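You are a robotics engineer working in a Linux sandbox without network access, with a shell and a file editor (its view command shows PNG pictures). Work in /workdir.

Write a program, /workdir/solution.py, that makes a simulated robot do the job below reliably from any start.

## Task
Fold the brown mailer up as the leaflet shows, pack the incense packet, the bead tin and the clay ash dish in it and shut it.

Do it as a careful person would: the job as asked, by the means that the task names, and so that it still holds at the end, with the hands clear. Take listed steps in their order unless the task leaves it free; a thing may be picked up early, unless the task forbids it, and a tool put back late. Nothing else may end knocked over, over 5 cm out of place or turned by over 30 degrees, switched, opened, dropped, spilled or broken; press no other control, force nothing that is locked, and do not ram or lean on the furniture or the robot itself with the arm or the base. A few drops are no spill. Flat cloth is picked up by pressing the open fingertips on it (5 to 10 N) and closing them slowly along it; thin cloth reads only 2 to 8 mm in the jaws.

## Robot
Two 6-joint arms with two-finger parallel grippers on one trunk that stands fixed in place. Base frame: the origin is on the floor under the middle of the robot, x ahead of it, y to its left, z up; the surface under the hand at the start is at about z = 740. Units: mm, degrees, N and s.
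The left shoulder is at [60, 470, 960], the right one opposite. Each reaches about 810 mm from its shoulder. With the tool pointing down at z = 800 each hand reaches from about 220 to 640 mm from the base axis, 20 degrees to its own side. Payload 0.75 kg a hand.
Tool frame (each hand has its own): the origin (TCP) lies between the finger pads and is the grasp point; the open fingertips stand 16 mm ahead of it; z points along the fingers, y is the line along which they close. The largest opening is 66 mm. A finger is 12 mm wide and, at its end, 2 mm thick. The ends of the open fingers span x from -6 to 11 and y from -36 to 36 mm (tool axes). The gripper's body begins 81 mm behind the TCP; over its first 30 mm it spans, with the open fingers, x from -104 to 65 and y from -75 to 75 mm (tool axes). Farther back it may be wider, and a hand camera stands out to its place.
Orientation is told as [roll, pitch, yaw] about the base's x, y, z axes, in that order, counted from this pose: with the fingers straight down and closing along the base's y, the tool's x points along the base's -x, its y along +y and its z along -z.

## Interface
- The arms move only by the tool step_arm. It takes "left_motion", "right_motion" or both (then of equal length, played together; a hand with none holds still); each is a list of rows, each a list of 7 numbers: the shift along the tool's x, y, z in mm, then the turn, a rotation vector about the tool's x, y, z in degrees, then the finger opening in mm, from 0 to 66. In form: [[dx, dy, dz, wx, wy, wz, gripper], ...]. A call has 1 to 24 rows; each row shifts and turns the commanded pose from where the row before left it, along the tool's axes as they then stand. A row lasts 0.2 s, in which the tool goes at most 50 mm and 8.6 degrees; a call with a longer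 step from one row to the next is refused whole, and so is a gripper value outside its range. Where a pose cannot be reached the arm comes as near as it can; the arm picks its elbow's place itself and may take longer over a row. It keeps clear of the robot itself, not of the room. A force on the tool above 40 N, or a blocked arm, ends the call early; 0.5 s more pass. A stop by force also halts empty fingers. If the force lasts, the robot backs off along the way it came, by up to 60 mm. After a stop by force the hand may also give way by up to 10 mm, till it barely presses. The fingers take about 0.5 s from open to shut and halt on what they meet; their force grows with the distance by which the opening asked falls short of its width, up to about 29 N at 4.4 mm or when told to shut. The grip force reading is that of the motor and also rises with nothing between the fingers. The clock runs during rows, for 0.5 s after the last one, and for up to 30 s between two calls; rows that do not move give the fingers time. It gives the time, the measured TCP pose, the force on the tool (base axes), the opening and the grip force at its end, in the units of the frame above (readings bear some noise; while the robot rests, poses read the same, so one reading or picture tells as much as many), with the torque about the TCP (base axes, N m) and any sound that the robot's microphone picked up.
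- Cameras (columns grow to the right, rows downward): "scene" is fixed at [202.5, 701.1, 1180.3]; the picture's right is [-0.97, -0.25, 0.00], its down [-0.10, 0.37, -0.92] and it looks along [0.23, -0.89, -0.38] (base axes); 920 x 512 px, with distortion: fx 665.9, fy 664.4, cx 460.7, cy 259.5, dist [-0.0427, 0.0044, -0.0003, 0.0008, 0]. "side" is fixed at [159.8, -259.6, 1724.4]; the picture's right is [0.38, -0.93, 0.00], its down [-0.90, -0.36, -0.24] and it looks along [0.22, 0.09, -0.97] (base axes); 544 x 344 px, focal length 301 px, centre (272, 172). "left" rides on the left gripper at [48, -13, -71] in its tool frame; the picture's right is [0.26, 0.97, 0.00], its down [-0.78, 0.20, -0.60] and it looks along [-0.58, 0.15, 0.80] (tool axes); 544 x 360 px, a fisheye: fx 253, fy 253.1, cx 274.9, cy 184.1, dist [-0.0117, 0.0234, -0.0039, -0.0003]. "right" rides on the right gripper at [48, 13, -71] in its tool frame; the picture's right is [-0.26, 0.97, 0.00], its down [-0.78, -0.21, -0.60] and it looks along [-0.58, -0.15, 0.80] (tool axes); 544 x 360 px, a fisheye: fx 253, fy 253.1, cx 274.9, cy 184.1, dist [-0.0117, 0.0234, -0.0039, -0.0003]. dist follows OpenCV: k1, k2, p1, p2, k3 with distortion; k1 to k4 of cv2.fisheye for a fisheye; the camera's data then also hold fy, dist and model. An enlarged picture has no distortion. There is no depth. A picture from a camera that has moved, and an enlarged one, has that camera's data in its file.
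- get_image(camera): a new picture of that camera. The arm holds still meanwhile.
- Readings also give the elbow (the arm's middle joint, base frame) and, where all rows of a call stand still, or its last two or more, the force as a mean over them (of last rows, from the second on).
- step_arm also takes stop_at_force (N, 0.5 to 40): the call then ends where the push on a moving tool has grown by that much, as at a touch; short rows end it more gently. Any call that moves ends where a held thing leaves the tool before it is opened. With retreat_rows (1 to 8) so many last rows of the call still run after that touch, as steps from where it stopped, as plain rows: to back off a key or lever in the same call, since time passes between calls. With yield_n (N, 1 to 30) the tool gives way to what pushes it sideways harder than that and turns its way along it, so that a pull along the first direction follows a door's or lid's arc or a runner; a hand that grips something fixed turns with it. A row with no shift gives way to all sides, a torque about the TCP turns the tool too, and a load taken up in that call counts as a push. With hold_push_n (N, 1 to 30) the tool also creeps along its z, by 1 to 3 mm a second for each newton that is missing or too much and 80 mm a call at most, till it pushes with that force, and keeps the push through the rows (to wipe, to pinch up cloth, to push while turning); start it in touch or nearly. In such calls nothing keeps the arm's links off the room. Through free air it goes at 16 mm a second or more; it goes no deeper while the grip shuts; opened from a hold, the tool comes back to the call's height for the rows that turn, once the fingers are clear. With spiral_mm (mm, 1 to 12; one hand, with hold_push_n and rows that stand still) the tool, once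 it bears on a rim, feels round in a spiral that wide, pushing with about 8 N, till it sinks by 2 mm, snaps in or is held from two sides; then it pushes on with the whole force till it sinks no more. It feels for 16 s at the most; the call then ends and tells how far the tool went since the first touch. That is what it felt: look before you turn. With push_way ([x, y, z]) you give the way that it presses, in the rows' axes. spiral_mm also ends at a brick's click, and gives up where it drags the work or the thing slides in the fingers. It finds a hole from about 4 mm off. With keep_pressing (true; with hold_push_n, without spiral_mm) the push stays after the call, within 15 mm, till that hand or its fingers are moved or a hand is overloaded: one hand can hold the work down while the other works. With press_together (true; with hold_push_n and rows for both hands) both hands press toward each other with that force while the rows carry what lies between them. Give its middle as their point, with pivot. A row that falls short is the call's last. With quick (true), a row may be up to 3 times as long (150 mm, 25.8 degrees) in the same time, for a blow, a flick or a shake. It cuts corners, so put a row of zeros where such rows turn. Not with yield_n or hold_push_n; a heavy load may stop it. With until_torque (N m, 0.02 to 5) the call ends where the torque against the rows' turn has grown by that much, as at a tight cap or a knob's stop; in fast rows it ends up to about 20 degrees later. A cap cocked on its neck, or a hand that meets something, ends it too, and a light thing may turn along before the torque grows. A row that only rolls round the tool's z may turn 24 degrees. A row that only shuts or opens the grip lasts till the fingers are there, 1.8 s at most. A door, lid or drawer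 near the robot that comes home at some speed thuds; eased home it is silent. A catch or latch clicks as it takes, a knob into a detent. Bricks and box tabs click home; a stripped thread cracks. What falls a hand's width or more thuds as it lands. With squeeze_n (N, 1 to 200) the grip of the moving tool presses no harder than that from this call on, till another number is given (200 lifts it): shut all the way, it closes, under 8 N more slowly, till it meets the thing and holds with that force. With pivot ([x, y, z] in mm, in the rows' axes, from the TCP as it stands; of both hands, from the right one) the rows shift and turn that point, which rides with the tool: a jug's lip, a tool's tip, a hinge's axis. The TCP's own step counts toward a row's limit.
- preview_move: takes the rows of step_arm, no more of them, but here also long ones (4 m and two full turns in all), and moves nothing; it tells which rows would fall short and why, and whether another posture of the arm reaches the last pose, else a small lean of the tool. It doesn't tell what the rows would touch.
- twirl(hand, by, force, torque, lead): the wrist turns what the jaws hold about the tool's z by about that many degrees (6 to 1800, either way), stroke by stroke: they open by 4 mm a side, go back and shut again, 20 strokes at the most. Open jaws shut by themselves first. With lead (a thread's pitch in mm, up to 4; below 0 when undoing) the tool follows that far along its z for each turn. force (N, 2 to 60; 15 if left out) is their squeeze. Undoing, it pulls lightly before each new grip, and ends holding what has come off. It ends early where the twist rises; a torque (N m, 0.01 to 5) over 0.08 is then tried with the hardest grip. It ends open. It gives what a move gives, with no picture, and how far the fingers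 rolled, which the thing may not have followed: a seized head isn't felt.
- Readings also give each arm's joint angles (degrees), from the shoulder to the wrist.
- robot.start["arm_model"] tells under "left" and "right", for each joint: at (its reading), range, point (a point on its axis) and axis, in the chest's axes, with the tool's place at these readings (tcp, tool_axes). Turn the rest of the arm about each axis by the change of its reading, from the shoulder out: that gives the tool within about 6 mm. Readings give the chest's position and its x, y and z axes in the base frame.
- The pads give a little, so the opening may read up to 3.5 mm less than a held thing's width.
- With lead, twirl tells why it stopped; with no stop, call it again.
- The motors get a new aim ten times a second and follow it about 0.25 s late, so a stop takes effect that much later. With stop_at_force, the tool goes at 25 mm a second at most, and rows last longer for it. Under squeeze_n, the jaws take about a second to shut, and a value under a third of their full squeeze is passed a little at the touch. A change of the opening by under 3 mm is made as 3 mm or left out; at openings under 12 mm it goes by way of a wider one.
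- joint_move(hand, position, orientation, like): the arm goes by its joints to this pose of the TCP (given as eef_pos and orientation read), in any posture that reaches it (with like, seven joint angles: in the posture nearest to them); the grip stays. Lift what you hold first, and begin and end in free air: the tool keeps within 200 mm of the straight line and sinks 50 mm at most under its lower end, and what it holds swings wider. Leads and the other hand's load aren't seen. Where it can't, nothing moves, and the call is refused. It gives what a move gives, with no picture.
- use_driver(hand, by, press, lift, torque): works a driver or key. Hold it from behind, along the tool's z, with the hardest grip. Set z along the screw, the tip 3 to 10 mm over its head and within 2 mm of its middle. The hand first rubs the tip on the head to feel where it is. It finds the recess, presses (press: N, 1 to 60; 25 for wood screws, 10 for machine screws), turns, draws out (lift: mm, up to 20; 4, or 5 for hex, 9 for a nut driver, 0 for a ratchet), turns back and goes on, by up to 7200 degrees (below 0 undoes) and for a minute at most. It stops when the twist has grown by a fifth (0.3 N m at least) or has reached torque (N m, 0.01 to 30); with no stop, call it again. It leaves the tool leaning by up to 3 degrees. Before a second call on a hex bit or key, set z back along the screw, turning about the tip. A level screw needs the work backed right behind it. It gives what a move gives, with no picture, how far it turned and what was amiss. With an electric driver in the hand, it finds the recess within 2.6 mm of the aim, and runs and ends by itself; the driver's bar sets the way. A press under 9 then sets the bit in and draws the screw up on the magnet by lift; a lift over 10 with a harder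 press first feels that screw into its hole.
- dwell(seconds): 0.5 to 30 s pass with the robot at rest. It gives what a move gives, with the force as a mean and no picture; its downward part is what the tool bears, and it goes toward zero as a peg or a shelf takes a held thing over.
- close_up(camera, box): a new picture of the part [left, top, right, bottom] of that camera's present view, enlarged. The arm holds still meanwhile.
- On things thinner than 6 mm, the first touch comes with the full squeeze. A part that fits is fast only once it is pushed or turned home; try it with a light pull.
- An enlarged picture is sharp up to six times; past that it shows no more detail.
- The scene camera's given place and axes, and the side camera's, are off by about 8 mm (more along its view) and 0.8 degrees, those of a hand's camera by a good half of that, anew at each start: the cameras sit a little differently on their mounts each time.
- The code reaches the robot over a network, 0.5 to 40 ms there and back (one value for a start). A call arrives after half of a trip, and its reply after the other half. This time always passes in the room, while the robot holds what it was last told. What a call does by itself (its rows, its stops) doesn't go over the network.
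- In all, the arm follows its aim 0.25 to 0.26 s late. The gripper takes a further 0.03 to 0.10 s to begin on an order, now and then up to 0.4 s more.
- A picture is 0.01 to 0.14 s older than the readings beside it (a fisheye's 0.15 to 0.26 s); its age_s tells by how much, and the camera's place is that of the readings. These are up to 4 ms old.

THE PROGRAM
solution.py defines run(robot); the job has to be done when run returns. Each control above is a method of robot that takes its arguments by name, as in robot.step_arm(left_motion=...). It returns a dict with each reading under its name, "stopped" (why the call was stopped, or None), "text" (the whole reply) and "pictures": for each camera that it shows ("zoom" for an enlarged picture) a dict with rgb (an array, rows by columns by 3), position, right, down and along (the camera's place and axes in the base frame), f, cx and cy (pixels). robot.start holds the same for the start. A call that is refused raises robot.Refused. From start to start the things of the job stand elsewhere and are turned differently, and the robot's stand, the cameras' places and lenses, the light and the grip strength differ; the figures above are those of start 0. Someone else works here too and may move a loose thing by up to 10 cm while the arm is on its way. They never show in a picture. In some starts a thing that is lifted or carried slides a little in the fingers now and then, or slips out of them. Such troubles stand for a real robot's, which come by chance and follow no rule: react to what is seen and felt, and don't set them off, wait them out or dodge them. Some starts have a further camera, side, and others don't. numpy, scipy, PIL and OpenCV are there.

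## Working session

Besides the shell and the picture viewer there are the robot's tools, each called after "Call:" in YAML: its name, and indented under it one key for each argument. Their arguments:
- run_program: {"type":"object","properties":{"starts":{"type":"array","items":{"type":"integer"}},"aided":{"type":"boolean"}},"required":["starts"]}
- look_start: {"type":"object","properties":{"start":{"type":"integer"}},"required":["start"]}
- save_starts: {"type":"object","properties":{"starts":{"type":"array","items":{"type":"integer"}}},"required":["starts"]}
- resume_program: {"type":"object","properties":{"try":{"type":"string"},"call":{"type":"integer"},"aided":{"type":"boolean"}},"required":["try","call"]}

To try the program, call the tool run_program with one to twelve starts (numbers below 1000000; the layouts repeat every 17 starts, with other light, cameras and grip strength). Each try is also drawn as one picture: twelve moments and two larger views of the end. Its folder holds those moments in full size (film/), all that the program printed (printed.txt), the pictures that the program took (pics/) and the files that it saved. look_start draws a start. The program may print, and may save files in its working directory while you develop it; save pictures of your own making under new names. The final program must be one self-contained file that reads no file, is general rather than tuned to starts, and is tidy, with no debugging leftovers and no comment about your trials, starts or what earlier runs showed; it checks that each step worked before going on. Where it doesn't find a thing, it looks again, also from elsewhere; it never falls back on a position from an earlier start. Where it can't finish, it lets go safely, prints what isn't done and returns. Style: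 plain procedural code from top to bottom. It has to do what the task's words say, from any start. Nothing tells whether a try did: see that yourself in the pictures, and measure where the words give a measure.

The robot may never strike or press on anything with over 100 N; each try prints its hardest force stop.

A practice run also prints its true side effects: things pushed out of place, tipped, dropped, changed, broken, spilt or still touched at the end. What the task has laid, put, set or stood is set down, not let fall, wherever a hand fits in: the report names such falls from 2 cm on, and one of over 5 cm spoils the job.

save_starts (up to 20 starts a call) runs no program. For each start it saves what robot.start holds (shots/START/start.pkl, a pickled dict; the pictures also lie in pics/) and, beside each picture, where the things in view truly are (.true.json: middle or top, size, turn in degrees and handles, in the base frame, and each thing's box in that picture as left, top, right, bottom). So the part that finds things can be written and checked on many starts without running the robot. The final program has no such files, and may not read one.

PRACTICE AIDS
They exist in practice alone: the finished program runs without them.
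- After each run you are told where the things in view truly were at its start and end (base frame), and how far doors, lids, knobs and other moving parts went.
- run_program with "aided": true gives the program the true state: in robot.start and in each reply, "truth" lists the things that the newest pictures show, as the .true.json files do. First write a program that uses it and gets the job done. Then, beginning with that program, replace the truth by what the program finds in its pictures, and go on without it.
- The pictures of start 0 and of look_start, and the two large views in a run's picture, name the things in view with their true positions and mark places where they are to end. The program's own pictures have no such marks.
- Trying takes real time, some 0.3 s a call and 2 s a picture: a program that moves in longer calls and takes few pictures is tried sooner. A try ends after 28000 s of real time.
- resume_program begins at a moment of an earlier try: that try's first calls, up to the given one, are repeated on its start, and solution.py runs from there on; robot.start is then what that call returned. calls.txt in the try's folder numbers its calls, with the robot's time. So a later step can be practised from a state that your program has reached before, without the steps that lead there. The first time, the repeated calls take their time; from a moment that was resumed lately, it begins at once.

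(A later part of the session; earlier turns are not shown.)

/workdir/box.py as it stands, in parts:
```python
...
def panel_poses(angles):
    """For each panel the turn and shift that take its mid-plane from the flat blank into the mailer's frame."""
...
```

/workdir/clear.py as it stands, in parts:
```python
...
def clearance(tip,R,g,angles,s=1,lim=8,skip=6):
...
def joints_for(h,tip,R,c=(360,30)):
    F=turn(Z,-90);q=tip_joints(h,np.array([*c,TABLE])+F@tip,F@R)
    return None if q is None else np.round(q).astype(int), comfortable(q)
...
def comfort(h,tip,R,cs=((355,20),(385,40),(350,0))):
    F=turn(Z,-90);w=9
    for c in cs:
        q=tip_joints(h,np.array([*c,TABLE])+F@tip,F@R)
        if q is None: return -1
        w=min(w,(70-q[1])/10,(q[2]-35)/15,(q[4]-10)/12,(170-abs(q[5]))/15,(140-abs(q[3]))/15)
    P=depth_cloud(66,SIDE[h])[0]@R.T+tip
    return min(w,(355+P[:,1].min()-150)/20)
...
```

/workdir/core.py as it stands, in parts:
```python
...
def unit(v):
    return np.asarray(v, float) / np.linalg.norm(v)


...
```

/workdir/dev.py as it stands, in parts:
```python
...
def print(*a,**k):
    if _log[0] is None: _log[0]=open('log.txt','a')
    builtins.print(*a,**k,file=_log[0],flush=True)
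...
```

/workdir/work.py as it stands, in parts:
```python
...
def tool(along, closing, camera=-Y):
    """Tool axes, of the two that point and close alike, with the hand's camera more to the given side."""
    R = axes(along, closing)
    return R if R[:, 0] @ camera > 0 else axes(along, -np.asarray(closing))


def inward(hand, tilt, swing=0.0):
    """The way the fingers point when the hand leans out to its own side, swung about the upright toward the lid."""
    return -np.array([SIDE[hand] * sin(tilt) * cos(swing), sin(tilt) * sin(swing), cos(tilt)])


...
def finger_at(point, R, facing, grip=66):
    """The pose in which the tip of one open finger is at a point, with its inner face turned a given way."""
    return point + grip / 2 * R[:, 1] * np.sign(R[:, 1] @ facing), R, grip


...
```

```bash
cd /workdir && cat dev.py clear.py solution.py v.sh
```

```text
from core import *
import core, pickle, os, glob, time
np.set_printoptions(precision=1,suppress=True,linewidth=220)
class Rob:
    def __init__(s,r,n=0): s.r=r;s.n=n;s.start=r.start;s.Refused=r.Refused;s.last=r.start;s.sounds=[]
    def __getattr__(s,k):
        f=getattr(s.r,k)
        def g(**kw):
            o=f(**kw);s.n+=1;s.last=o
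            for l in o['text'].split('\n'):
                if 'sound' in l.lower() or 'click' in l or 'thud' in l or 'crack' in l: print('   [%d]'%s.n,l[:200])
            if k=='step_arm' and ('short' in o['text'] or 'reach' in o['text']): print('   [%d] SHORT'%s.n,[l[:200] for l in o['text'].split('\n') if 'short' in l or 'reach' in l])
            if o.get('stopped'): print('   [%d] STOP'%s.n,o['stopped'][:110])
            return o
        return g
def mark(job,name):
    r=job.robot;job.robot=None;v=job.views;pb=job.__dict__.pop('probe',None)
    job.views=[SimpleNamespace(**{k:x for k,x in vars(w).items() if k!='camera'}) for w in v]
    pickle.dump((r.n,job),open('mark_%s.pkl'%name,'wb'));job.robot=r;job.views=v;job.probe=pb
    print('== mark',name,'call',r.n,'t',job.reply['time'])
def resume(robot,run,name):
    n,job=pickle.load(open(glob.glob('/workdir/runs/%s*/mark_%s.pkl'%(run,name))[0],'rb'))
    for a in job.arm.values():
        if not hasattr(a,'bias'): a.bias=a.trim[0]*.3;a.drift=np.zeros(6);a.push=NO_PUSH
    job.robot=Rob(robot,n);job.probe=lambda *a:None;return job
def truth_lie(r):
    m=[t for t in r['truth'] if t['name']=='brown mailer'][0]
    return np.array([*m['centre'][:2],m['yaw']],float)
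def W(job,p): return job.origin+job.frame@np.array(p,float)
def show(job,h,tag=''):
    p,R=tip_pose(job,h);a,A=aim_pose(job,h);r=job.reply
    print(tag,h[0],'aim',job.frame.T@(a-job.origin),'at',job.frame.T@(p-job.origin),'rot %.1f'%np.linalg.norm(turn_vector(A.T@R)),'F',job.frame.T@r[h+'_wrist_force'],'g',r[h+'_opening'],r[h+'_grip_force'])
def angles(r,thr=.4):
    T=r.get('truth',[])
    sh=lambda n:''.join(w[0] for w in n[13:].split())
    return ' '.join('%s=%.1f'%(sh(t['name']),t['now']) for t in T if 'now' in t and 'mailer' in t['name'] and abs(t['now'])>thr)+' '+str([(t['centre'],t['yaw'],t['tilt']) for t in T if t['name']=='brown mailer'])
def peek(job,P,rad,name,cam='scene'):
    pic=job.robot.start['pictures'].get(cam) if not hasattr(job,'fixed') else job.fixed[cam]
    P=W(job,P);c=project(pic,P);s=pic['f']*rad/((P-pic['position'])@pic['along']);H,Wd=pic['rgb'].shape[:2]
    box=[max(0,c[0]-s*Wd/H),max(0,c[1]-s),min(Wd,c[0]+s*Wd/H),min(H,c[1]+s)]
    r=job.robot.close_up(camera=cam,box=[int(b) for b in box])
    cv2.imwrite(name+'.png',r['pictures']['zoom']['rgb'][:,:,::-1]);print('  ',name,angles(r));return r
import builtins
_log=[None]
def print(*a,**k):
    if _log[0] is None: _log[0]=open('log.txt','a')
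    builtins.print(*a,**k,file=_log[0],flush=True)
def MR(job,z,y): return job.frame@axes(np.array(z,float),np.array(y,float))
def go(job,h,way,step=25.,rest=0,pr=True,**k):
    path=line_path(job,h,[(W(job,p),R,g,*[job.frame@np.array(f,float) for f in F]) for p,R,g,*F in way],step)
    st=play(job,{h:path+path[-1:]*rest},**k)
    if pr: show(job,h)
    return st
def hpic(job,h,name):
    r=job.robot.get_image(camera=h);cv2.imwrite(name+'.png',r['pictures'][h]['rgb'][:,:,::-1]);print('  ',name,angles(r));return r
def hold(job,h,P,R,F=12,g=0):
    P=np.array(P,float);travel(job,h,W(job,P+[0,0,60]),R,g);go(job,h,[(P+[0,0,7],R,g)],pr=False);learn_lead(job,h);go(job,h,[(P,R,g),(P,R,g,[0,0,-F])],step=6)

def arr(job,h,way,step=25.,pr=True):
    arrive(job,h,line_path(job,h,[(W(job,p),R,g) for p,R,g in way],step))
    if pr: print('  arrive',h,job.frame.T@(tip_pose(job,h)[0]-W(job,way[-1][0])))
_play=core.play
def play(job,paths,**k):
    st=_play(job,paths,**k)
    pickle.dump({h:(inverse(h,*job.arm[h].sent),read_joints(job,h),job.reply[h+'_wrist_force'],job.reply[h+'_wrist_torque'],job.arm[h].way.copy()) for h in SIDE},open('trace.pkl','ab'))
    return st
core.play=play
def truth_ang(job):
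    return angles(job.robot.get_image(camera='scene'))
def pry(job,h,A,u,g,phi,press=14,sq=8,name=None,low=1.0):
    """A: pivot finger's place (2d), u: outward, g: opening"""
    u=np.array(u,float);w=np.cross(u,Z);A=np.array([A[0],A[1],CARD])
    d0=-np.degrees((CARD-low)/g)
    def pose(f,lift=0):
        v=u*cos(f)+Z*sin(f);zz=u*sin(f)-Z*cos(f)
        R=MR(job,zz,v);R2=MR(job,zz,-v)
        tip=A+v*g/2+Z*lift
        q1,q2=tip_joints(h,W(job,tip),R),tip_joints(h,W(job,tip),R2)
        return tip,(R if abs(q1[5])<abs(q2[5]) else R2)
    p,R=pose(d0,40);travel(job,h,W(job,p),R,g)
    p,R=pose(d0,6);arr(job,h,[(p,R,g)])
    p,R=pose(d0);go(job,h,[(p,R,g),(p,R,g,[0,0,-press])],step=5)
    if name: peek(job,p,45,name+'a')
    go(job,h,[(p,R,g-20,[0,0,-press])],rest=5,squeeze_n=sq)
    if name: peek(job,p,45,name+'b')
    for f0,f1 in zip(np.linspace(d0,phi,3),np.linspace(d0,phi,3)[1:]):
        go(job,h,[(*pose(f),g-20,[0,0,-press]) for f in np.linspace(f0,f1,4)[1:]],step=10)
        if name: peek(job,p,45,name+'c%d'%f1)
    p1,R=pose(phi)
    go(job,h,[(p1,R,66),(p1,R,66),(p1-job.frame.T@R[:,2]*25+Z*10,R,66)],squeeze_n=200)
    if name: peek(job,p,45,name+'d')
    go(job,h,[(p+Z*110,pose(0)[1],66)],pr=False)
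def preview(job,h,stations):
    p0,R0=job.arm[h].sent;rows=[]
    for tip,R,g in stations:
        p=tip-R@TIP
        rows.append([*map(float,R0.T@(p-p0)),*map(float,turn_vector(R0.T@R)),float(g)]);p0,R0=p,R
    return job.robot.preview_move(**{h+'_motion':rows})
import work
work.play=play
from work import *
def truth_show(job,tag=''):
    r=job.robot.get_image(camera='scene');print('  T',tag,angles(r));return r
def refind(job):
    for h in SIDE:
        for tilt,toward,spin,dist in (CALIBRATION_VIEWS[0],CALIBRATION_VIEWS[4]):
            R=leaning(h,tilt,toward,spin);tip=looking_at(h,job.origin+job.frame@[0,50,0]-30*SIDE[h]*Y,R,dist)
            travel(job,h,tip,R,66,rest=2);print(view_blank(job,h,1.0));calibrate(job)
        park(job,h)
    print('lie',job.lies[-1])
def hzoom(job,h,P,rad,name):
    v=hand_view(job,h);c=project(v.camera,W(job,P));s=253*rad/np.linalg.norm(W(job,P)-v.camera['position'])
    r=job.robot.close_up(camera=h,box=[int(max(0,c[0]-s*1.5)),int(max(0,c[1]-s)),int(min(544,c[0]+s*1.5)),int(min(360,c[1]+s))])
    cv2.imwrite(name+'.png',r['pictures']['zoom']['rgb'][:,:,::-1])
def state(job,tag='',cams=('scene','side'),thr=2.5):
    T={}
    for c in cams:
        try: r=job.robot.get_image(camera=c)
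        except job.robot.Refused: continue
        for t in r['truth']: T[t['name']]=t
    print('  S',tag,angles({'truth':list(T.values())},thr));return T
def true_lie(job,T=None):
    T=T or state(job,'lie');m=T['brown mailer'];job.lies.append(np.array([*m['centre'][:2],m['yaw']],float)+job.__dict__.get('off',np.array([-.5,-1.9,-.5])))
    job.origin,job.frame=lie_frame(job.lies[-1])
"""offline clearance of the hand against the mailer (mailer frame)"""
from box import *
def frustum(a,b,n=12):
    # a,b: (d,x0,x1,y0,y1)
    P=[]
    for t in np.linspace(0,1,n):
        d,x0,x1,y0,y1=np.array(a)*(1-t)+np.array(b)*t
        for u in np.linspace(0,1,max(3,int((x1-x0)/4))):
            P+=[(x0+(x1-x0)*u,y0,-d),(x0+(x1-x0)*u,y1,-d)]
        for u in np.linspace(0,1,max(2,int((y1-y0)/4))):
            P+=[(x0,y0+(y1-y0)*u,-d),(x1,y0+(y1-y0)*u,-d)]
    return np.array(P)
FING=np.r_[frustum((0,-5.5,5.5,0,2),(62,-28,28,0,31),25),frustum((62,-28,28,0,31),(91,-28,28,0,31),8)]
def hand_points(g,s=1):
    return {'f+':FING+[0,g/2,0],'f-':FING*[1,-1,1]-[0,g/2,0],'rail':frustum((91,-22,18,-75,75),(116,-22,18,-75,75),7),
      'body':frustum((116,-35,35,-35,35),(250,-40,40,-40,40),25),'cam':frustum((86,20,63,-25+13*s,25+13*s),(115,20,63,-25+13*s,25+13*s),7),
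      'dummy':frustum((106,-117,-20,-25,25),(151,-117,-20,-25,25),10)}
def poly_dist(P,poly):
    poly=np.array(poly,float);a=poly;b=np.roll(poly,-1,0);d=b-a
    w=P[:,None,:2]-a;t=np.clip((w*d).sum(2)/(d*d).sum(1),0,1);e=np.linalg.norm(w-t[...,None]*d,axis=2).min(1)
    c=((a[:,1]>P[:,None,1])!=(b[:,1]>P[:,None,1]))&(P[:,None,0]<a[:,0]+(P[:,None,1]-a[:,1])*d[:,0]/np.where(d[:,1]==0,1e-9,d[:,1]))
    ins=c.sum(1)%2==1
    return np.where(ins,-e,e)
def clearance(tip,R,g,angles,s=1,lim=8,skip=6):
    out=[];poses=panel_poses(angles)
    for part,P in hand_points(g,s).items():
        P=P[-P[:,2]>=skip];Wd=P@R.T+tip
        if Wd[:,2].min()<lim and part[0]!='f' or Wd[:,2].min()<0: out.append('%s/table %.0f'%(part,Wd[:,2].min()))
        for n,(Rp,p) in poses.items():
            L=(Wd-p)@Rp;e=poly_dist(L,PANELS[n][3]);d=np.hypot(np.maximum(e,0),np.maximum(np.abs(L[:,2])-1.45,0))
            k=d.argmin()
            if d[k]<lim and not (abs(Rp[2,2])>.999 and p[2]<2 and d[k]>1):
                near=(np.abs(L[:,2])<3)&(e<0)
                out.append('%s/%s %.0f(d%.0f)'%(part,n,e[near].min() if near.any() else d[k],-P[k,2]))
    return out
def joints_for(h,tip,R,c=(360,30)):
    F=turn(Z,-90);q=tip_joints(h,np.array([*c,TABLE])+F@tip,F@R)
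    return None if q is None else np.round(q).astype(int), comfortable(q)
from scipy.spatial import cKDTree
_cache={}
def cloud(tip,R,g,s=1,skip=0):
    k=(round(g),s,skip)
    if k not in _cache:
        P=np.concatenate(list(hand_points(g,s).values()));_cache[k]=P[-P[:,2]>=skip][::2]
    return _cache[k]@R.T+tip
def box_cloud(angles,step=4,only=None):
    out=[]
    for n,(Rp,p) in panel_poses(angles).items():
        if only and not only(n): continue
        o=np.array(PANELS[n][3],float);lo,hi=o.min(0),o.max(0)
        G=np.stack(np.meshgrid(np.linspace(lo[0],hi[0],int((hi[0]-lo[0])/step)+2),np.linspace(lo[1],hi[1],int((hi[1]-lo[1])/step)+2)),-1).reshape(-1,2)
        G=G[poly_dist(G,o)<0.1]
        out.append(np.c_[G,np.zeros(len(G))]@Rp.T+p)
    return np.concatenate(out)
def tree(*clouds):
    P=np.concatenate(clouds);P=P[np.unique(np.round(P/3),axis=0,return_index=True)[1]]
    return cKDTree(P)
def gap(T,P): return T.query(P,distance_upper_bound=80)[0].min()
def depth_cloud(g,s):
    k=('d',round(g/2),s)
    if k not in _cache:
        H=hand_points(round(g/2)*2,s);_cache[k]=(np.concatenate(list(H.values()))[::2],np.concatenate([[n]*len(v) for n,v in H.items()])[::2])
    return _cache[k]
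def margin(T,tip,R,g,s,contact=None,want=14,slope=.22,why=False):
    """smallest ratio of clearance to what is wanted; near the contact less is wanted"""
    P,N=depth_cloud(g,s);Wd=P@R.T+tip
    d=np.minimum(T.query(Wd,distance_upper_bound=40)[0]-1.4,Wd[:,2]-1.5)
    need=np.full(len(P),float(want))
    if contact is not None:
        r=np.linalg.norm(Wd-contact,axis=1);need=np.where(r<14,-1,np.minimum(want,slope*r))
    m=np.where(need>0,d/np.maximum(need,1e-3),9);k=m.argmin()
    return (m[k],str(N[k]),round(-P[k,2]),Wd[k].round()) if why else m[k]
def comfort(h,tip,R,cs=((355,20),(385,40),(350,0))):
    F=turn(Z,-90);w=9
    for c in cs:
        q=tip_joints(h,np.array([*c,TABLE])+F@tip,F@R)
        if q is None: return -1
        w=min(w,(70-q[1])/10,(q[2]-35)/15,(q[4]-10)/12,(170-abs(q[5]))/15,(140-abs(q[3]))/15)
    P=depth_cloud(66,SIDE[h])[0]@R.T+tip
    return min(w,(355+P[:,1].min()-150)/20)
def search(f,x0,sc,n=500,seed=0):
    r=np.random.default_rng(seed);x=np.array(x0,float);b=f(x)
    for k in range(n):
        y=x+r.normal(size=len(x))*sc*(1.05-k/n)*r.choice([.3,1])
        v=f(y)
        if v>b: x,b=y,v
    return x,b
import sys; sys.path.insert(0,'/workdir')
from dev import *
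def run(robot):
    job=resume(robot,'039_start4','walls');k=[0]
    def probe(n):
        k[0]+=1;show(job,'left');peek(job,[0,0,50],130,'a%d'%k[0])
    job.probe=probe
    fold_ear(job,'left','back',82);fold_ear(job,'left','front',82)
    park(job,'left');peek(job,[0,0,50],130,'a9');state(job)
    mark(job,'lears')
#!/bin/bash
# v.sh cols height : log and montage of the newest run's a*.png
cd /workdir; d=$(ls -d runs/* | tail -1); [ -n "$3" ] && d=$(ls -d runs/$3*| tail -1)
cat $d/log.txt; tail -5 $d/printed.txt
f=$(ls -v $d/a*.png 2>/dev/null); [ -n "$f" ] && python3 mont.py a.png ${1:-3} ${2:-280} 0.8 $f
exit 0
```

```bash
cd /workdir && ls runs runs/040_start4 && cat runs/040_start4/log.txt && ls old pics | head -50
```

```text
runs:
002_start0
003_start0
004_start0
005_start3
006_start3
007_start3
008_start13
008_start4
009_start13
009_start4
009_start8
010_start13
010_start7
011_start13
012_start13
013_start13
014_start13
015_start13
016_start13
017_start13
018_start13
019_start13
020_start13
021_start13
022_start13
023_start4
023_start8
024_start4
025_start4
026_start4
027_start4
028_start4
029_start4
030_start4
031_start4
032_start4
033_start4
034_start4
035_start4
036_start4
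037_start4
038_start4
039_start4
040_start4

runs/040_start4:
a1.png
a2.png
a3.png
a4.png
a9.png
calls.txt
film
film.png
log.txt
mark_lears.pkl
pics
printed.txt
solution.py
trace.pkl
 l aim [-127.4   20.    18.4] at [-131.7   22.7   17.1] rot 0.1 F [ 0.3  4.1 -2.8] g 29.4 0.2
   a1 rwt=1.5 lbe=35.3 rfe=-1.0 rbe=-0.9 lfe=-1.0 [([371.0, 22.0, 742.0], -88.0, 0)]
 l aim [-57.9  32.1  18.7] at [-59.1  31.7  17.8] rot 0.3 F [-2.6 -2.4  2.4] g 0.0 23.0
   a2 lbe=147.8 rwt=1.5 rfe=-1.0 bw=74.3 rbe=-0.9 lfe=-1.0 [([371.0, 22.0, 742.0], -88.0, 0)]
 l aim [-126.3  -19.7   18.4] at [-127.6  -24.    16.2] rot 0.6 F [-2.7 -3.4  0.9] g 29.4 0.7
   a3 rwt=1.5 lfe=32.3 rfe=-1.0 rbe=-0.9 lbe=87.7 rlw=0.9 [([371.0, 22.0, 742.0], -88.0, 0)]
 l aim [-57.6 -32.5  18.6] at [-58.9 -31.3  18.9] rot 0.1 F [-1.3  1.6  1. ] g 0.0 23.1
   a4 lfe=150.9 rwt=1.5 rfe=-1.0 fw=76.7 lbe=87.7 rbe=-0.9 bw=74.2 [([371.0, 22.0, 742.0], -88.0, 0)]
   a9 rwt=1.6 rfe=-1.0 rbe=-0.9 rlw=0.9 fw=76.7 bw=74.2 lfe=89.6 lbe=87.7 [([371.0, 22.0, 742.0], -88.0, 0)]
  S  fw=76.7 bw=74.2 lfe=89.6 lbe=87.7 [([371.0, 22.0, 742.0], -88.0, 0)]
== mark lears call 163 t 289.5
old:
geo.py
t1.py
t2.py
t3.py
t4.py
t5.py
t6.py
t7.py
t8.py

pics:
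```

View /workdir/runs/040_start4/a9.png

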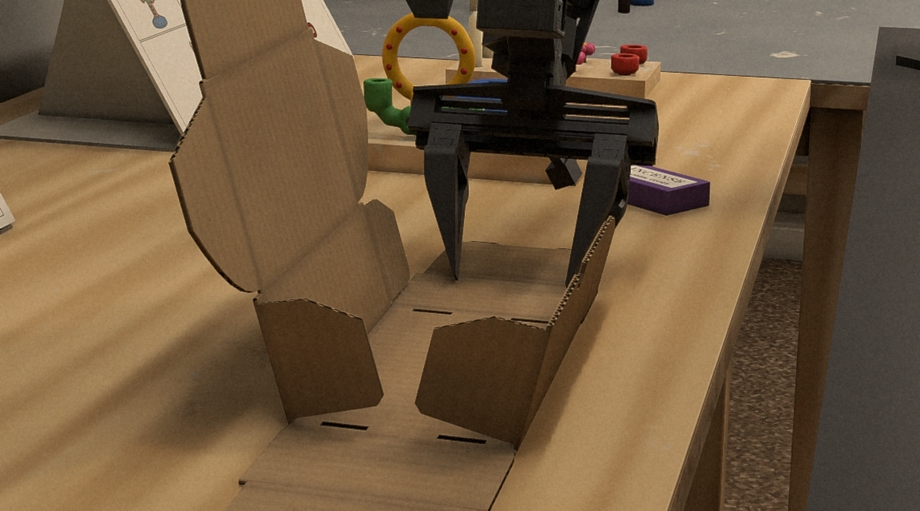

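View /workdir/start0/pics/000_scene.png

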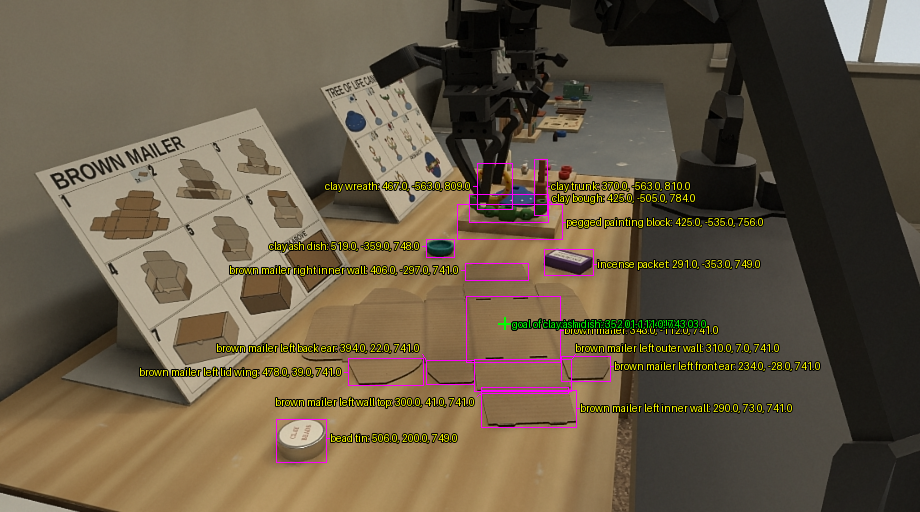

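```bash
cd /workdir && cat > t1.py <<'E'
from work import *
from clear import *
np.set_printoptions(precision=1,suppress=True,linewidth=200)
def side_tool(hand,tilt,back=15):
    z=inward(hand,tilt);y=np.cross(Y,z)
    return tool(z*cos(back)+Y*sin(back),y,-Y)
def sp(hand, outer, top, inner, reach,y):
    R, p = panel_poses({hand + " outer": outer, hand + " top": top, hand + " inner": inner})[hand + " inner"]
    return p + R @ [SIDE[hand] * (163.2 + reach), y, -CARD / 2]
for back,y in ((15,-20),(22,-15),(22,-25)):
  print('=====',back,y)
  for hand in ('left','right'):
    s=SIDE[hand]
    base={'front':78,'back':86,**{h+' '+w+' ear':88 for h in SIDE for w in('front','back')}}
    def chk(tag,st,o,t,i):
        A={**base,hand+' outer':o,hand+' top':t,hand+' inner':i}
        print(hand,tag,st[0],round(st[2]),[joints_for(hand,st[0],st[1],c)[0] for c in ((355,10),)],'%.1f'%comfort(hand,st[0],st[1]),clearance(*st,A,s,lim=12,skip=12))
    R=side_tool(hand,60,back)
    chk('start',finger_at(np.array([238*s,y,3]),R,Z),0,0,12)
    for o in (5,45,90): chk('o%d'%o,finger_at(sp(hand,o,3,12,40,y),R,Z),o,3,12)
    pt=sp(hand,91,36,14,38,y)
    chk('pt',finger_at(pt,R,Z),91,36,14);chk('pt0',finger_at(pt,R,Z,0),91,36,14)
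    chk('sw',finger_at(pt,side_tool(hand,33,back),-Z,56),91,36,14)
    for top,inner,depth in ((55,14,55),(75,14,46),(87,25,40),(90,45,34),(90,60,30),(90,75,27)):
        one,two=sp(hand,90,top,inner,38,y),np.array([96*s,y,depth])
        d=unit(two-one);tilt=np.degrees(np.arctan2(-d[2],abs(d[0])))
        chk('a%d/%d t%d'%(top,inner,tilt),((one+two)/2,side_tool(hand,tilt,back),np.linalg.norm(two-one)),90,top,inner)
    chk('end',(np.array([89.7*s,y,24]),side_tool(hand,0,back),10),90,90,90)
E
python3 t1.py
```

```text
===== 15 -20
left start [-221.5  -20.    31.6] 66 [array([ 15,  34, 144, 121,  60, -96])] 1.1 ['rail/table 8']
left o5 [-184.5  -20.    48.8] 66 [array([ 23,  30, 142, 127,  56, -91])] 0.7 ['f+/left inner -11(d13)']
left o45 [-147.2  -20.   113.7] 66 [array([ 31,  16, 141, 124,  45, -76])] 0.9 ['f+/left inner 5(d13)']
left o90 [-67.4 -20.  139. ] 66 [array([ 44,  16, 130, 130,  34, -69])] 0.5 ['f+/left inner 10(d13)']
left pt [-42.8 -20.  123.7] 66 [array([ 47,  21, 127, 136,  34, -73])] 0.1 ['f+/left inner 6(d13)']
left pt0 [-59.3 -20.   95.1] 0 [array([ 45,  25, 129, 139,  39, -79])] -0.1 ['f+/left inner 6(d13)', 'f-/left inner 9(d13)']
left sw [-82.8 -20.   79.8] 56 [array([ 50,  19, 122,  60,   9,  -2])] -0.1 ['f-/left inner 9(d13)']
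left a55/14 t33 [-74.3 -20.   69.2] 52 [array([ 51,  21, 120,  67,   8,  -9])] -0.2 ['f+/left front ear 9(d13)', 'f+/left outer 7(d13)', 'f+/left top 8(d13)', 'f-/left inner 10(d13)']
left a75/14 t25 [-72.2 -20.   57.2] 53 [array([ 53,  23, 115,  10,  13,  48])] 0.1 ['f+/left front ear 8(d13)', 'f+/left outer 6(d13)', 'f+/left top 10(d18)', 'f-/left inner 9(d13)']
left a87/25 t14 [-73.2 -20.   46. ] 47 [array([ 56,  27, 108, -11,  25,  67])] 1.1 ['f+/left front ear 6(d13)', 'f+/left outer 4(d13)', 'f+/left top 9(d23)', 'f-/left inner 8(d13)', 'dummy/lid 11(d106)', 'dummy/flap 5(d106)']
left a90/45 t6 [-77.2 -20.   36.3] 38 [array([ 58,  30, 103, -16,  34,  72])] 1.8 ['f+/left front ear 5(d13)', 'f+/left outer 3(d13)', 'f+/left top 6(d26)', 'f-/left inner 6(d13)', 'dummy/lid 0(d106)', 'dummy/flap -7(d106)', 'dummy/left wing 8(d106)']
left a90/60 t4 [-81.  -20.   31.1] 30 [array([ 59,  31, 102, -18,  37,  73])] 2.0 ['f+/left front ear 4(d13)', 'f+/left outer 2(d13)', 'f+/left top 5(d36)', 'f+/left inner 11(d31)', 'f-/left inner 4(d13)', 'dummy/lid -4(d106)', 'dummy/flap -1(d111)', 'dummy/left wing 3(d106)']
left a90/75 t3 [-85.5 -20.   27.6] 21 [array([ 59,  32, 102, -19,  37,  73])] 2.1 ['f+/left front ear 4(d13)', 'f+/left outer 2(d13)', 'f+/left top 5(d41)', 'f+/left inner 10(d41)', 'f-/left top 9(d41)', 'f-/left inner 2(d13)', 'dummy/lid -8(d106)', 'dummy/flap -2(d116)', 'dummy/left wing 0(d106)']
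left end [-89.7 -20.   24. ] 10 [array([ 59,  33, 100, -20,  41,  74])] 2.3 ['f+/front 11(d54)', 'f+/left front ear -0(d18)', 'f+/left outer -28(d36)', 'f+/left top 2(d36)', 'f+/left inner 7(d34)', 'f-/front 10(d54)', 'f-/left front ear 4(d46)', 'f-/left outer 7(d13)', 'f-/left top 2(d36)', 'f-/left inner -27(d13)', 'dummy/lid -12(d106)', 'dummy/flap 3(d121)', 'dummy/left wing -3(d106)']
right start [221.5 -20.   31.6] 66 [array([ 19,  34, 143, 125,  59, -95])] 0.9 ['rail/table 8']
right o5 [184.5 -20.   48.8] 66 [array([ 27,  30, 141, 130,  55, -91])] 0.5 ['f-/right inner -11(d13)']
right o45 [147.2 -20.  113.7] 66 [array([ 34,  17, 139, 128,  43, -76])] 0.7 ['f-/right inner 5(d13)']
right o90 [ 67.4 -20.  139. ] 66 [array([ 46,  17, 127, 132,  32, -69])] 0.4 ['f-/right inner 10(d13)']
right pt [ 42.8 -20.  123.7] 66 [array([ 49,  22, 123, 138,  31, -73])] 0.1 ['f-/right inner 6(d13)']
right pt0 [ 59.3 -20.   95.1] 0 [array([ 47,  26, 126, 141,  37, -79])] -0.1 ['f+/right inner 9(d13)', 'f-/right inner 6(d13)']
right sw [ 82.8 -20.   79.8] 56 [array([ 52,  21, 118,  48,   9,  11])] -0.1 ['f+/right inner 9(d13)']
right a55/14 t33 [ 74.3 -20.   69.2] 52 [array([ 53,  23, 117,  54,   8,   6])] -0.2 ['f+/right inner 10(d13)', 'f-/right front ear 9(d13)', 'f-/right outer 7(d13)', 'f-/right top 8(d13)']
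right a75/14 t25 [ 72.2 -20.   57.2] 53 [array([ 55,  26, 111,   5,  14,  54])] 0.2 ['f+/right inner 9(d13)', 'f-/right front ear 8(d13)', 'f-/right outer 6(d13)', 'f-/right top 10(d18)']
right a87/25 t14 [ 73.2 -20.   46. ] 47 [array([ 58,  29, 104, -11,  27,  69])] 1.3 ['f+/right inner 8(d13)', 'f-/right front ear 6(d13)', 'f-/right outer 4(d13)', 'f-/right top 9(d23)', 'dummy/lid 11(d106)', 'dummy/flap 5(d106)']
right a90/45 t6 [ 77.2 -20.   36.3] 38 [array([ 60,  33,  98, -16,  36,  72])] 2.1 ['f+/right inner 6(d13)', 'f-/right front ear 5(d13)', 'f-/right outer 3(d13)', 'f-/right top 6(d26)', 'dummy/lid 0(d106)', 'dummy/flap -7(d106)', 'dummy/right wing 8(d106)']
right a90/60 t4 [ 81.  -20.   31.1] 30 [array([ 60,  34,  97, -17,  39,  73])] 2.3 ['f+/right inner 4(d13)', 'f-/right front ear 4(d13)', 'f-/right outer 2(d13)', 'f-/right top 5(d36)', 'f-/right inner 11(d31)', 'dummy/lid -4(d106)', 'dummy/flap -1(d111)', 'dummy/right wing 3(d106)']
right a90/75 t3 [ 85.5 -20.   27.6] 21 [array([ 60,  34,  97, -18,  40,  73])] 2.4 ['f+/right top 9(d41)', 'f+/right inner 2(d13)', 'f-/right front ear 4(d13)', 'f-/right outer 2(d13)', 'f-/right top 5(d41)', 'f-/right inner 10(d41)', 'dummy/lid -8(d106)', 'dummy/flap -2(d116)', 'dummy/right wing 0(d106)']
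right end [ 89.7 -20.   24. ] 10 [array([ 60,  35,  96, -19,  43,  74])] 2.6 ['f+/front 10(d54)', 'f+/right front ear 4(d46)', 'f+/right outer 7(d13)', 'f+/right top 2(d36)', 'f+/right inner -27(d13)', 'f-/front 11(d54)', 'f-/right front ear -0(d18)', 'f-/right outer -28(d36)', 'f-/right top 2(d36)', 'f-/right inner 7(d34)', 'dummy/lid -12(d106)', 'dummy/flap 3(d121)', 'dummy/right wing -3(d106)']
===== 22 -15
left start [-221.5  -15.    31.6] 66 [array([  18,   35,  147,  133,   64, -104])] 0.2 ['f+/table -0', 'rail/table 5']
left o5 [-184.5  -15.    48.8] 66 [array([ 27,  30, 145, 140,  59, -99])] -0.2 ['f+/left inner -12(d13)']
left o45 [-147.2  -15.   113.7] 66 [array([ 34,  15, 144, 140,  45, -87])] -0.2 ['f+/left inner 4(d13)']
left o90 [-67.4 -15.  139. ] 66 [array([ 47,  15, 132, 150,  33, -85])] -0.9 ['f+/left inner 8(d13)']
left pt [-42.8 -15.  123.7] 66 [array([ 50,  20, 128, 155,  33, -88])] -1.2 ['f+/left inner 5(d13)']
left pt0 [-59.3 -15.   95.1] 0 [array([ 48,  24, 131, 156,  39, -91])] -1.2 ['f+/left inner 5(d13)', 'f-/left inner 8(d13)']
left sw [-82.8 -15.   79.8] 56 [array([  53,   18,  124,  167,    1, -108])] -1.0 ['f-/left inner 7(d13)']
left a55/14 t33 [-74.3 -15.   69.2] 52 [array([  54,   21,  122, -177,    3, -123])] -2.1 ['f+/left front ear 8(d13)', 'f+/left outer 6(d13)', 'f+/left top 7(d13)', 'f-/left inner 8(d13)']
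left a75/14 t25 [-72.2 -15.   57.2] 53 [array([ 56,  23, 117, -39,   8,  98])] -0.3 ['f+/left front ear 7(d13)', 'f+/left outer 5(d13)', 'f+/left top 10(d18)', 'f-/left inner 7(d13)']
left a87/25 t14 [-73.2 -15.   46. ] 47 [array([ 59,  27, 111, -32,  22,  90])] 0.8 ['f+/left front ear 5(d13)', 'f+/left outer 3(d13)', 'f+/left top 9(d18)', 'f-/left inner 7(d13)']
left a90/45 t6 [-77.2 -15.   36.3] 38 [array([ 61,  30, 106, -31,  31,  87])] 1.5 ['f+/left front ear 4(d13)', 'f+/left outer 2(d13)', 'f+/left top 6(d28)', 'f-/left inner 5(d13)', 'dummy/flap 11(d106)']
left a90/60 t4 [-81.  -15.   31.1] 30 [array([ 61,  31, 104, -32,  34,  87])] 1.7 ['f+/left front ear 4(d13)', 'f+/left outer 2(d13)', 'f+/left top 5(d44)', 'f+/left inner 11(d31)', 'f-/front 12(d52)', 'f-/left inner 4(d13)', 'dummy/lid 11(d106)', 'dummy/flap 11(d106)']
left a90/75 t3 [-85.5 -15.   27.6] 21 [array([ 61,  32, 104, -32,  35,  87])] 1.8 ['f+/front 12(d54)', 'f+/left front ear 4(d13)', 'f+/left outer 2(d13)', 'f+/left top 5(d41)', 'f+/left inner 10(d46)', 'f-/front 9(d54)', 'f-/left top 9(d49)', 'f-/left inner 2(d13)', 'dummy/lid 11(d106)', 'dummy/flap 11(d106)']
left end [-89.7 -15.   24. ] 10 [array([ 61,  33, 103, -32,  38,  86])] 2.1 ['f+/front 8(d57)', 'f+/left front ear 2(d28)', 'f+/left outer -30(d36)', 'f+/left top 2(d36)', 'f+/left inner 7(d31)', 'f-/front 6(d57)', 'f-/left front ear 4(d52)', 'f-/left outer 7(d13)', 'f-/left top 2(d36)', 'f-/left inner -28(d13)', 'dummy/lid 10(d106)', 'dummy/flap 11(d106)', 'dummy/left wing 11(d106)']
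right start [221.5 -15.   31.6] 66 [array([  23,   35,  145,  138,   63, -102])] 0.0 ['f-/table -0', 'rail/table 5']
right o5 [184.5 -15.   48.8] 66 [array([ 31,  31, 143, 144,  57, -98])] -0.4 ['f-/right inner -12(d13)']
right o45 [147.2 -15.  113.7] 66 [array([ 38,  16, 141, 144,  43, -87])] -0.4 ['f-/right inner 4(d13)']
right o90 [ 67.4 -15.  139. ] 66 [array([ 50,  17, 129, 153,  31, -86])] -0.9 ['f-/right inner 8(d13)']
right pt [ 42.8 -15.  123.7] 66 [array([ 53,  22, 125, 158,  31, -89])] -1.3 ['f-/right inner 5(d13)']
right pt0 [ 59.3 -15.   95.1] 0 [array([ 51,  26, 128, 159,  37, -92])] -1.3 ['f+/right inner 8(d13)', 'f-/right inner 5(d13)']
right sw [ 82.8 -15.   79.8] 56 [array([ 55,  20, 120, -63,   1, 124])] -0.7 ['f+/right inner 7(d13)']
right a55/14 t33 [ 74.3 -15.   69.2] 52 [array([  56,   23,  119, -120,    2, -178])] -0.7 ['f+/right inner 8(d13)', 'f-/right front ear 8(d13)', 'f-/right outer 6(d13)', 'f-/right top 7(d13)']
right a75/14 t25 [ 72.2 -15.   57.2] 53 [array([ 58,  25, 113, -36,  11,  96])] -0.0 ['f+/right inner 7(d13)', 'f-/right front ear 7(d13)', 'f-/right outer 5(d13)', 'f-/right top 10(d18)']
right a87/25 t14 [ 73.2 -15.   46. ] 47 [array([ 60,  29, 106, -31,  24,  89])] 1.1 ['f+/right inner 7(d13)', 'f-/right front ear 5(d13)', 'f-/right outer 3(d13)', 'f-/right top 9(d18)']
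right a90/45 t6 [ 77.2 -15.   36.3] 38 [array([ 62,  32, 101, -30,  34,  87])] 1.9 ['f+/right inner 5(d13)', 'f-/right front ear 4(d13)', 'f-/right outer 2(d13)', 'f-/right top 6(d28)', 'dummy/flap 11(d106)']
right a90/60 t4 [ 81.  -15.   31.1] 30 [array([ 62,  34, 100, -30,  36,  86])] 2.1 ['f+/front 12(d52)', 'f+/right inner 4(d13)', 'f-/right front ear 4(d13)', 'f-/right outer 2(d13)', 'f-/right top 5(d44)', 'f-/right inner 11(d31)', 'dummy/lid 11(d106)', 'dummy/flap 11(d106)']
right a90/75 t3 [ 85.5 -15.   27.6] 21 [array([ 62,  34, 100, -31,  37,  86])] 2.2 ['f+/front 9(d54)', 'f+/right top 9(d49)', 'f+/right inner 2(d13)', 'f-/front 12(d54)', 'f-/right front ear 4(d13)', 'f-/right outer 2(d13)', 'f-/right top 5(d41)', 'f-/right inner 10(d46)', 'dummy/lid 11(d106)', 'dummy/flap 11(d106)']
right end [ 89.7 -15.   24. ] 10 [array([ 63,  35,  98, -31,  40,  85])] 2.4 ['f+/front 6(d57)', 'f+/right front ear 4(d52)', 'f+/right outer 7(d13)', 'f+/right top 2(d36)', 'f+/right inner -28(d13)', 'f-/front 8(d57)', 'f-/right front ear 2(d28)', 'f-/right outer -30(d36)', 'f-/right top 2(d36)', 'f-/right inner 7(d31)', 'dummy/lid 10(d106)', 'dummy/flap 11(d106)', 'dummy/right wing 11(d106)']
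===== 22 -25
left start [-221.5  -25.    31.6] 66 [array([  19,   35,  149,  135,   65, -105])] 0.1 ['f+/table -0', 'rail/table 5']
left o5 [-184.5  -25.    48.8] 66 [array([  28,   30,  147,  142,   60, -100])] -0.3 ['f+/left inner -10(d13)']
left o45 [-147.2  -25.   113.7] 66 [array([ 36,  14, 145, 143,  45, -88])] -0.4 ['f+/left inner 4(d13)']
left o90 [-67.4 -25.  139. ] 66 [array([ 49,  15, 134, 153,  33, -86])] -1.0 ['f+/left inner 8(d13)']
left pt [-42.8 -25.  123.7] 66 [array([ 52,  20, 130, 158,  33, -90])] -1.4 ['f+/left inner 5(d13)']
left pt0 [-59.3 -25.   95.1] 0 [array([ 50,  24, 132, 159,  40, -93])] -1.4 ['f+/left inner 5(d13)', 'f-/left inner 8(d13)']
left sw [-82.8 -25.   79.8] 56 [array([  54,   18,  125, -162,    2, -138])] -2.6 ['f-/left inner 7(d13)']
left a55/14 t33 [-74.3 -25.   69.2] 52 [array([  55,   20,  124, -162,    3, -136])] -2.3 ['f+/left front ear 8(d13)', 'f+/left outer 6(d13)', 'f+/left top 7(d13)', 'f-/left inner 8(d13)']
left a75/14 t25 [-72.2 -25.   57.2] 53 [array([ 58,  23, 119, -45,   9, 105])] -0.4 ['f+/left front ear 7(d13)', 'f+/left outer 5(d13)', 'f+/left top 10(d18)', 'f-/left inner 7(d13)']
left a87/25 t14 [-73.2 -25.   46. ] 47 [array([ 60,  26, 112, -34,  22,  92])] 0.7 ['f+/left front ear 6(d13)', 'f+/left outer 3(d13)', 'f+/left top 9(d18)', 'f-/left inner 7(d13)']
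left a90/45 t6 [-77.2 -25.   36.3] 38 [array([ 62,  29, 107, -32,  31,  89])] 1.5 ['f+/front 11(d44)', 'f+/left front ear 5(d13)', 'f+/left outer 2(d13)', 'f+/left top 6(d28)', 'f-/front 8(d41)', 'f-/left inner 5(d13)']
left a90/60 t4 [-81.  -25.   31.1] 30 [array([ 62,  31, 106, -32,  34,  89])] 1.7 ['f+/front 9(d46)', 'f+/left front ear 4(d13)', 'f+/left outer 2(d13)', 'f+/left top 5(d28)', 'f+/left inner 11(d31)', 'f-/front 4(d46)', 'f-/left inner 4(d13)']
left a90/75 t3 [-85.5 -25.   27.6] 21 [array([ 62,  31, 106, -33,  35,  89])] 1.8 ['f+/front 8(d49)', 'f+/left front ear 4(d13)', 'f+/left outer 2(d13)', 'f+/left top 5(d41)', 'f+/left inner 10(d36)', 'f-/front 2(d49)', 'f-/left front ear 12(d46)', 'f-/left top 9(d44)', 'f-/left inner 2(d13)']
left end [-89.7 -25.   24. ] 10 [array([ 63,  32, 104, -33,  38,  88])] 2.0 ['f+/front 5(d52)', 'f+/left front ear 2(d28)', 'f+/left outer -27(d36)', 'f+/left top 2(d36)', 'f+/left inner 7(d31)', 'f-/front -5(d52)', 'f-/left front ear 4(d49)', 'f-/left outer 7(d13)', 'f-/left top 2(d36)', 'f-/left inner -25(d13)']
right start [221.5 -25.   31.6] 66 [array([  24,   35,  147,  139,   64, -104])] -0.1 ['f-/table -0', 'rail/table 5']
right o5 [184.5 -25.   48.8] 66 [array([ 32,  30, 145, 146,  59, -99])] -0.5 ['f-/right inner -10(d13)']
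right o45 [147.2 -25.  113.7] 66 [array([ 40,  16, 143, 146,  43, -89])] -0.5 ['f-/right inner 4(d13)']
right o90 [ 67.4 -25.  139. ] 66 [array([ 51,  16, 130, 156,  31, -87])] -1.1 ['f-/right inner 8(d13)']
right pt [ 42.8 -25.  123.7] 66 [array([ 54,  21, 126, 161,  31, -91])] -1.5 ['f-/right inner 5(d13)']
right pt0 [ 59.3 -25.   95.1] 0 [array([ 52,  25, 129, 161,  38, -93])] -1.5 ['f+/right inner 8(d13)', 'f-/right inner 5(d13)']
right sw [ 82.8 -25.   79.8] 56 [array([ 56,  20, 121, -92,   2, 155])] -0.7 ['f+/right inner 7(d13)']
right a55/14 t33 [ 74.3 -25.   69.2] 52 [array([  57,   22,  120, -122,    3, -175])] -0.6 ['f+/right inner 8(d13)', 'f-/right front ear 8(d13)', 'f-/right outer 6(d13)', 'f-/right top 7(d13)']
right a75/14 t25 [ 72.2 -25.   57.2] 53 [array([ 59,  25, 115, -40,  11, 102])] -0.0 ['f+/right inner 7(d13)', 'f-/right front ear 7(d13)', 'f-/right outer 5(d13)', 'f-/right top 10(d18)']
right a87/25 t14 [ 73.2 -25.   46. ] 47 [array([ 62,  28, 107, -32,  24,  92])] 1.1 ['f+/right inner 7(d13)', 'f-/right front ear 6(d13)', 'f-/right outer 3(d13)', 'f-/right top 9(d18)']
right a90/45 t6 [ 77.2 -25.   36.3] 38 [array([ 63,  32, 102, -31,  34,  88])] 1.9 ['f+/front 8(d41)', 'f+/right inner 5(d13)', 'f-/front 11(d44)', 'f-/right front ear 5(d13)', 'f-/right outer 2(d13)', 'f-/right top 6(d28)']
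right a90/60 t4 [ 81.  -25.   31.1] 30 [array([ 63,  33, 101, -31,  36,  88])] 2.1 ['f+/front 4(d46)', 'f+/right inner 4(d13)', 'f-/front 9(d46)', 'f-/right front ear 4(d13)', 'f-/right outer 2(d13)', 'f-/right top 5(d28)', 'f-/right inner 11(d31)']
right a90/75 t3 [ 85.5 -25.   27.6] 21 [array([ 63,  33, 101, -31,  37,  88])] 2.1 ['f+/front 2(d49)', 'f+/right front ear 12(d46)', 'f+/right top 9(d44)', 'f+/right inner 2(d13)', 'f-/front 8(d49)', 'f-/right front ear 4(d13)', 'f-/right outer 2(d13)', 'f-/right top 5(d41)', 'f-/right inner 10(d36)']
right end [ 89.7 -25.   24. ] 10 [array([ 64,  35,  99, -31,  40,  87])] 2.4 ['f+/front -5(d52)', 'f+/right front ear 4(d49)', 'f+/right outer 7(d13)', 'f+/right top 2(d36)', 'f+/right inner -25(d13)', 'f-/front 5(d52)', 'f-/right front ear 2(d28)', 'f-/right outer -27(d36)', 'f-/right top 2(d36)', 'f-/right inner 7(d31)']
```

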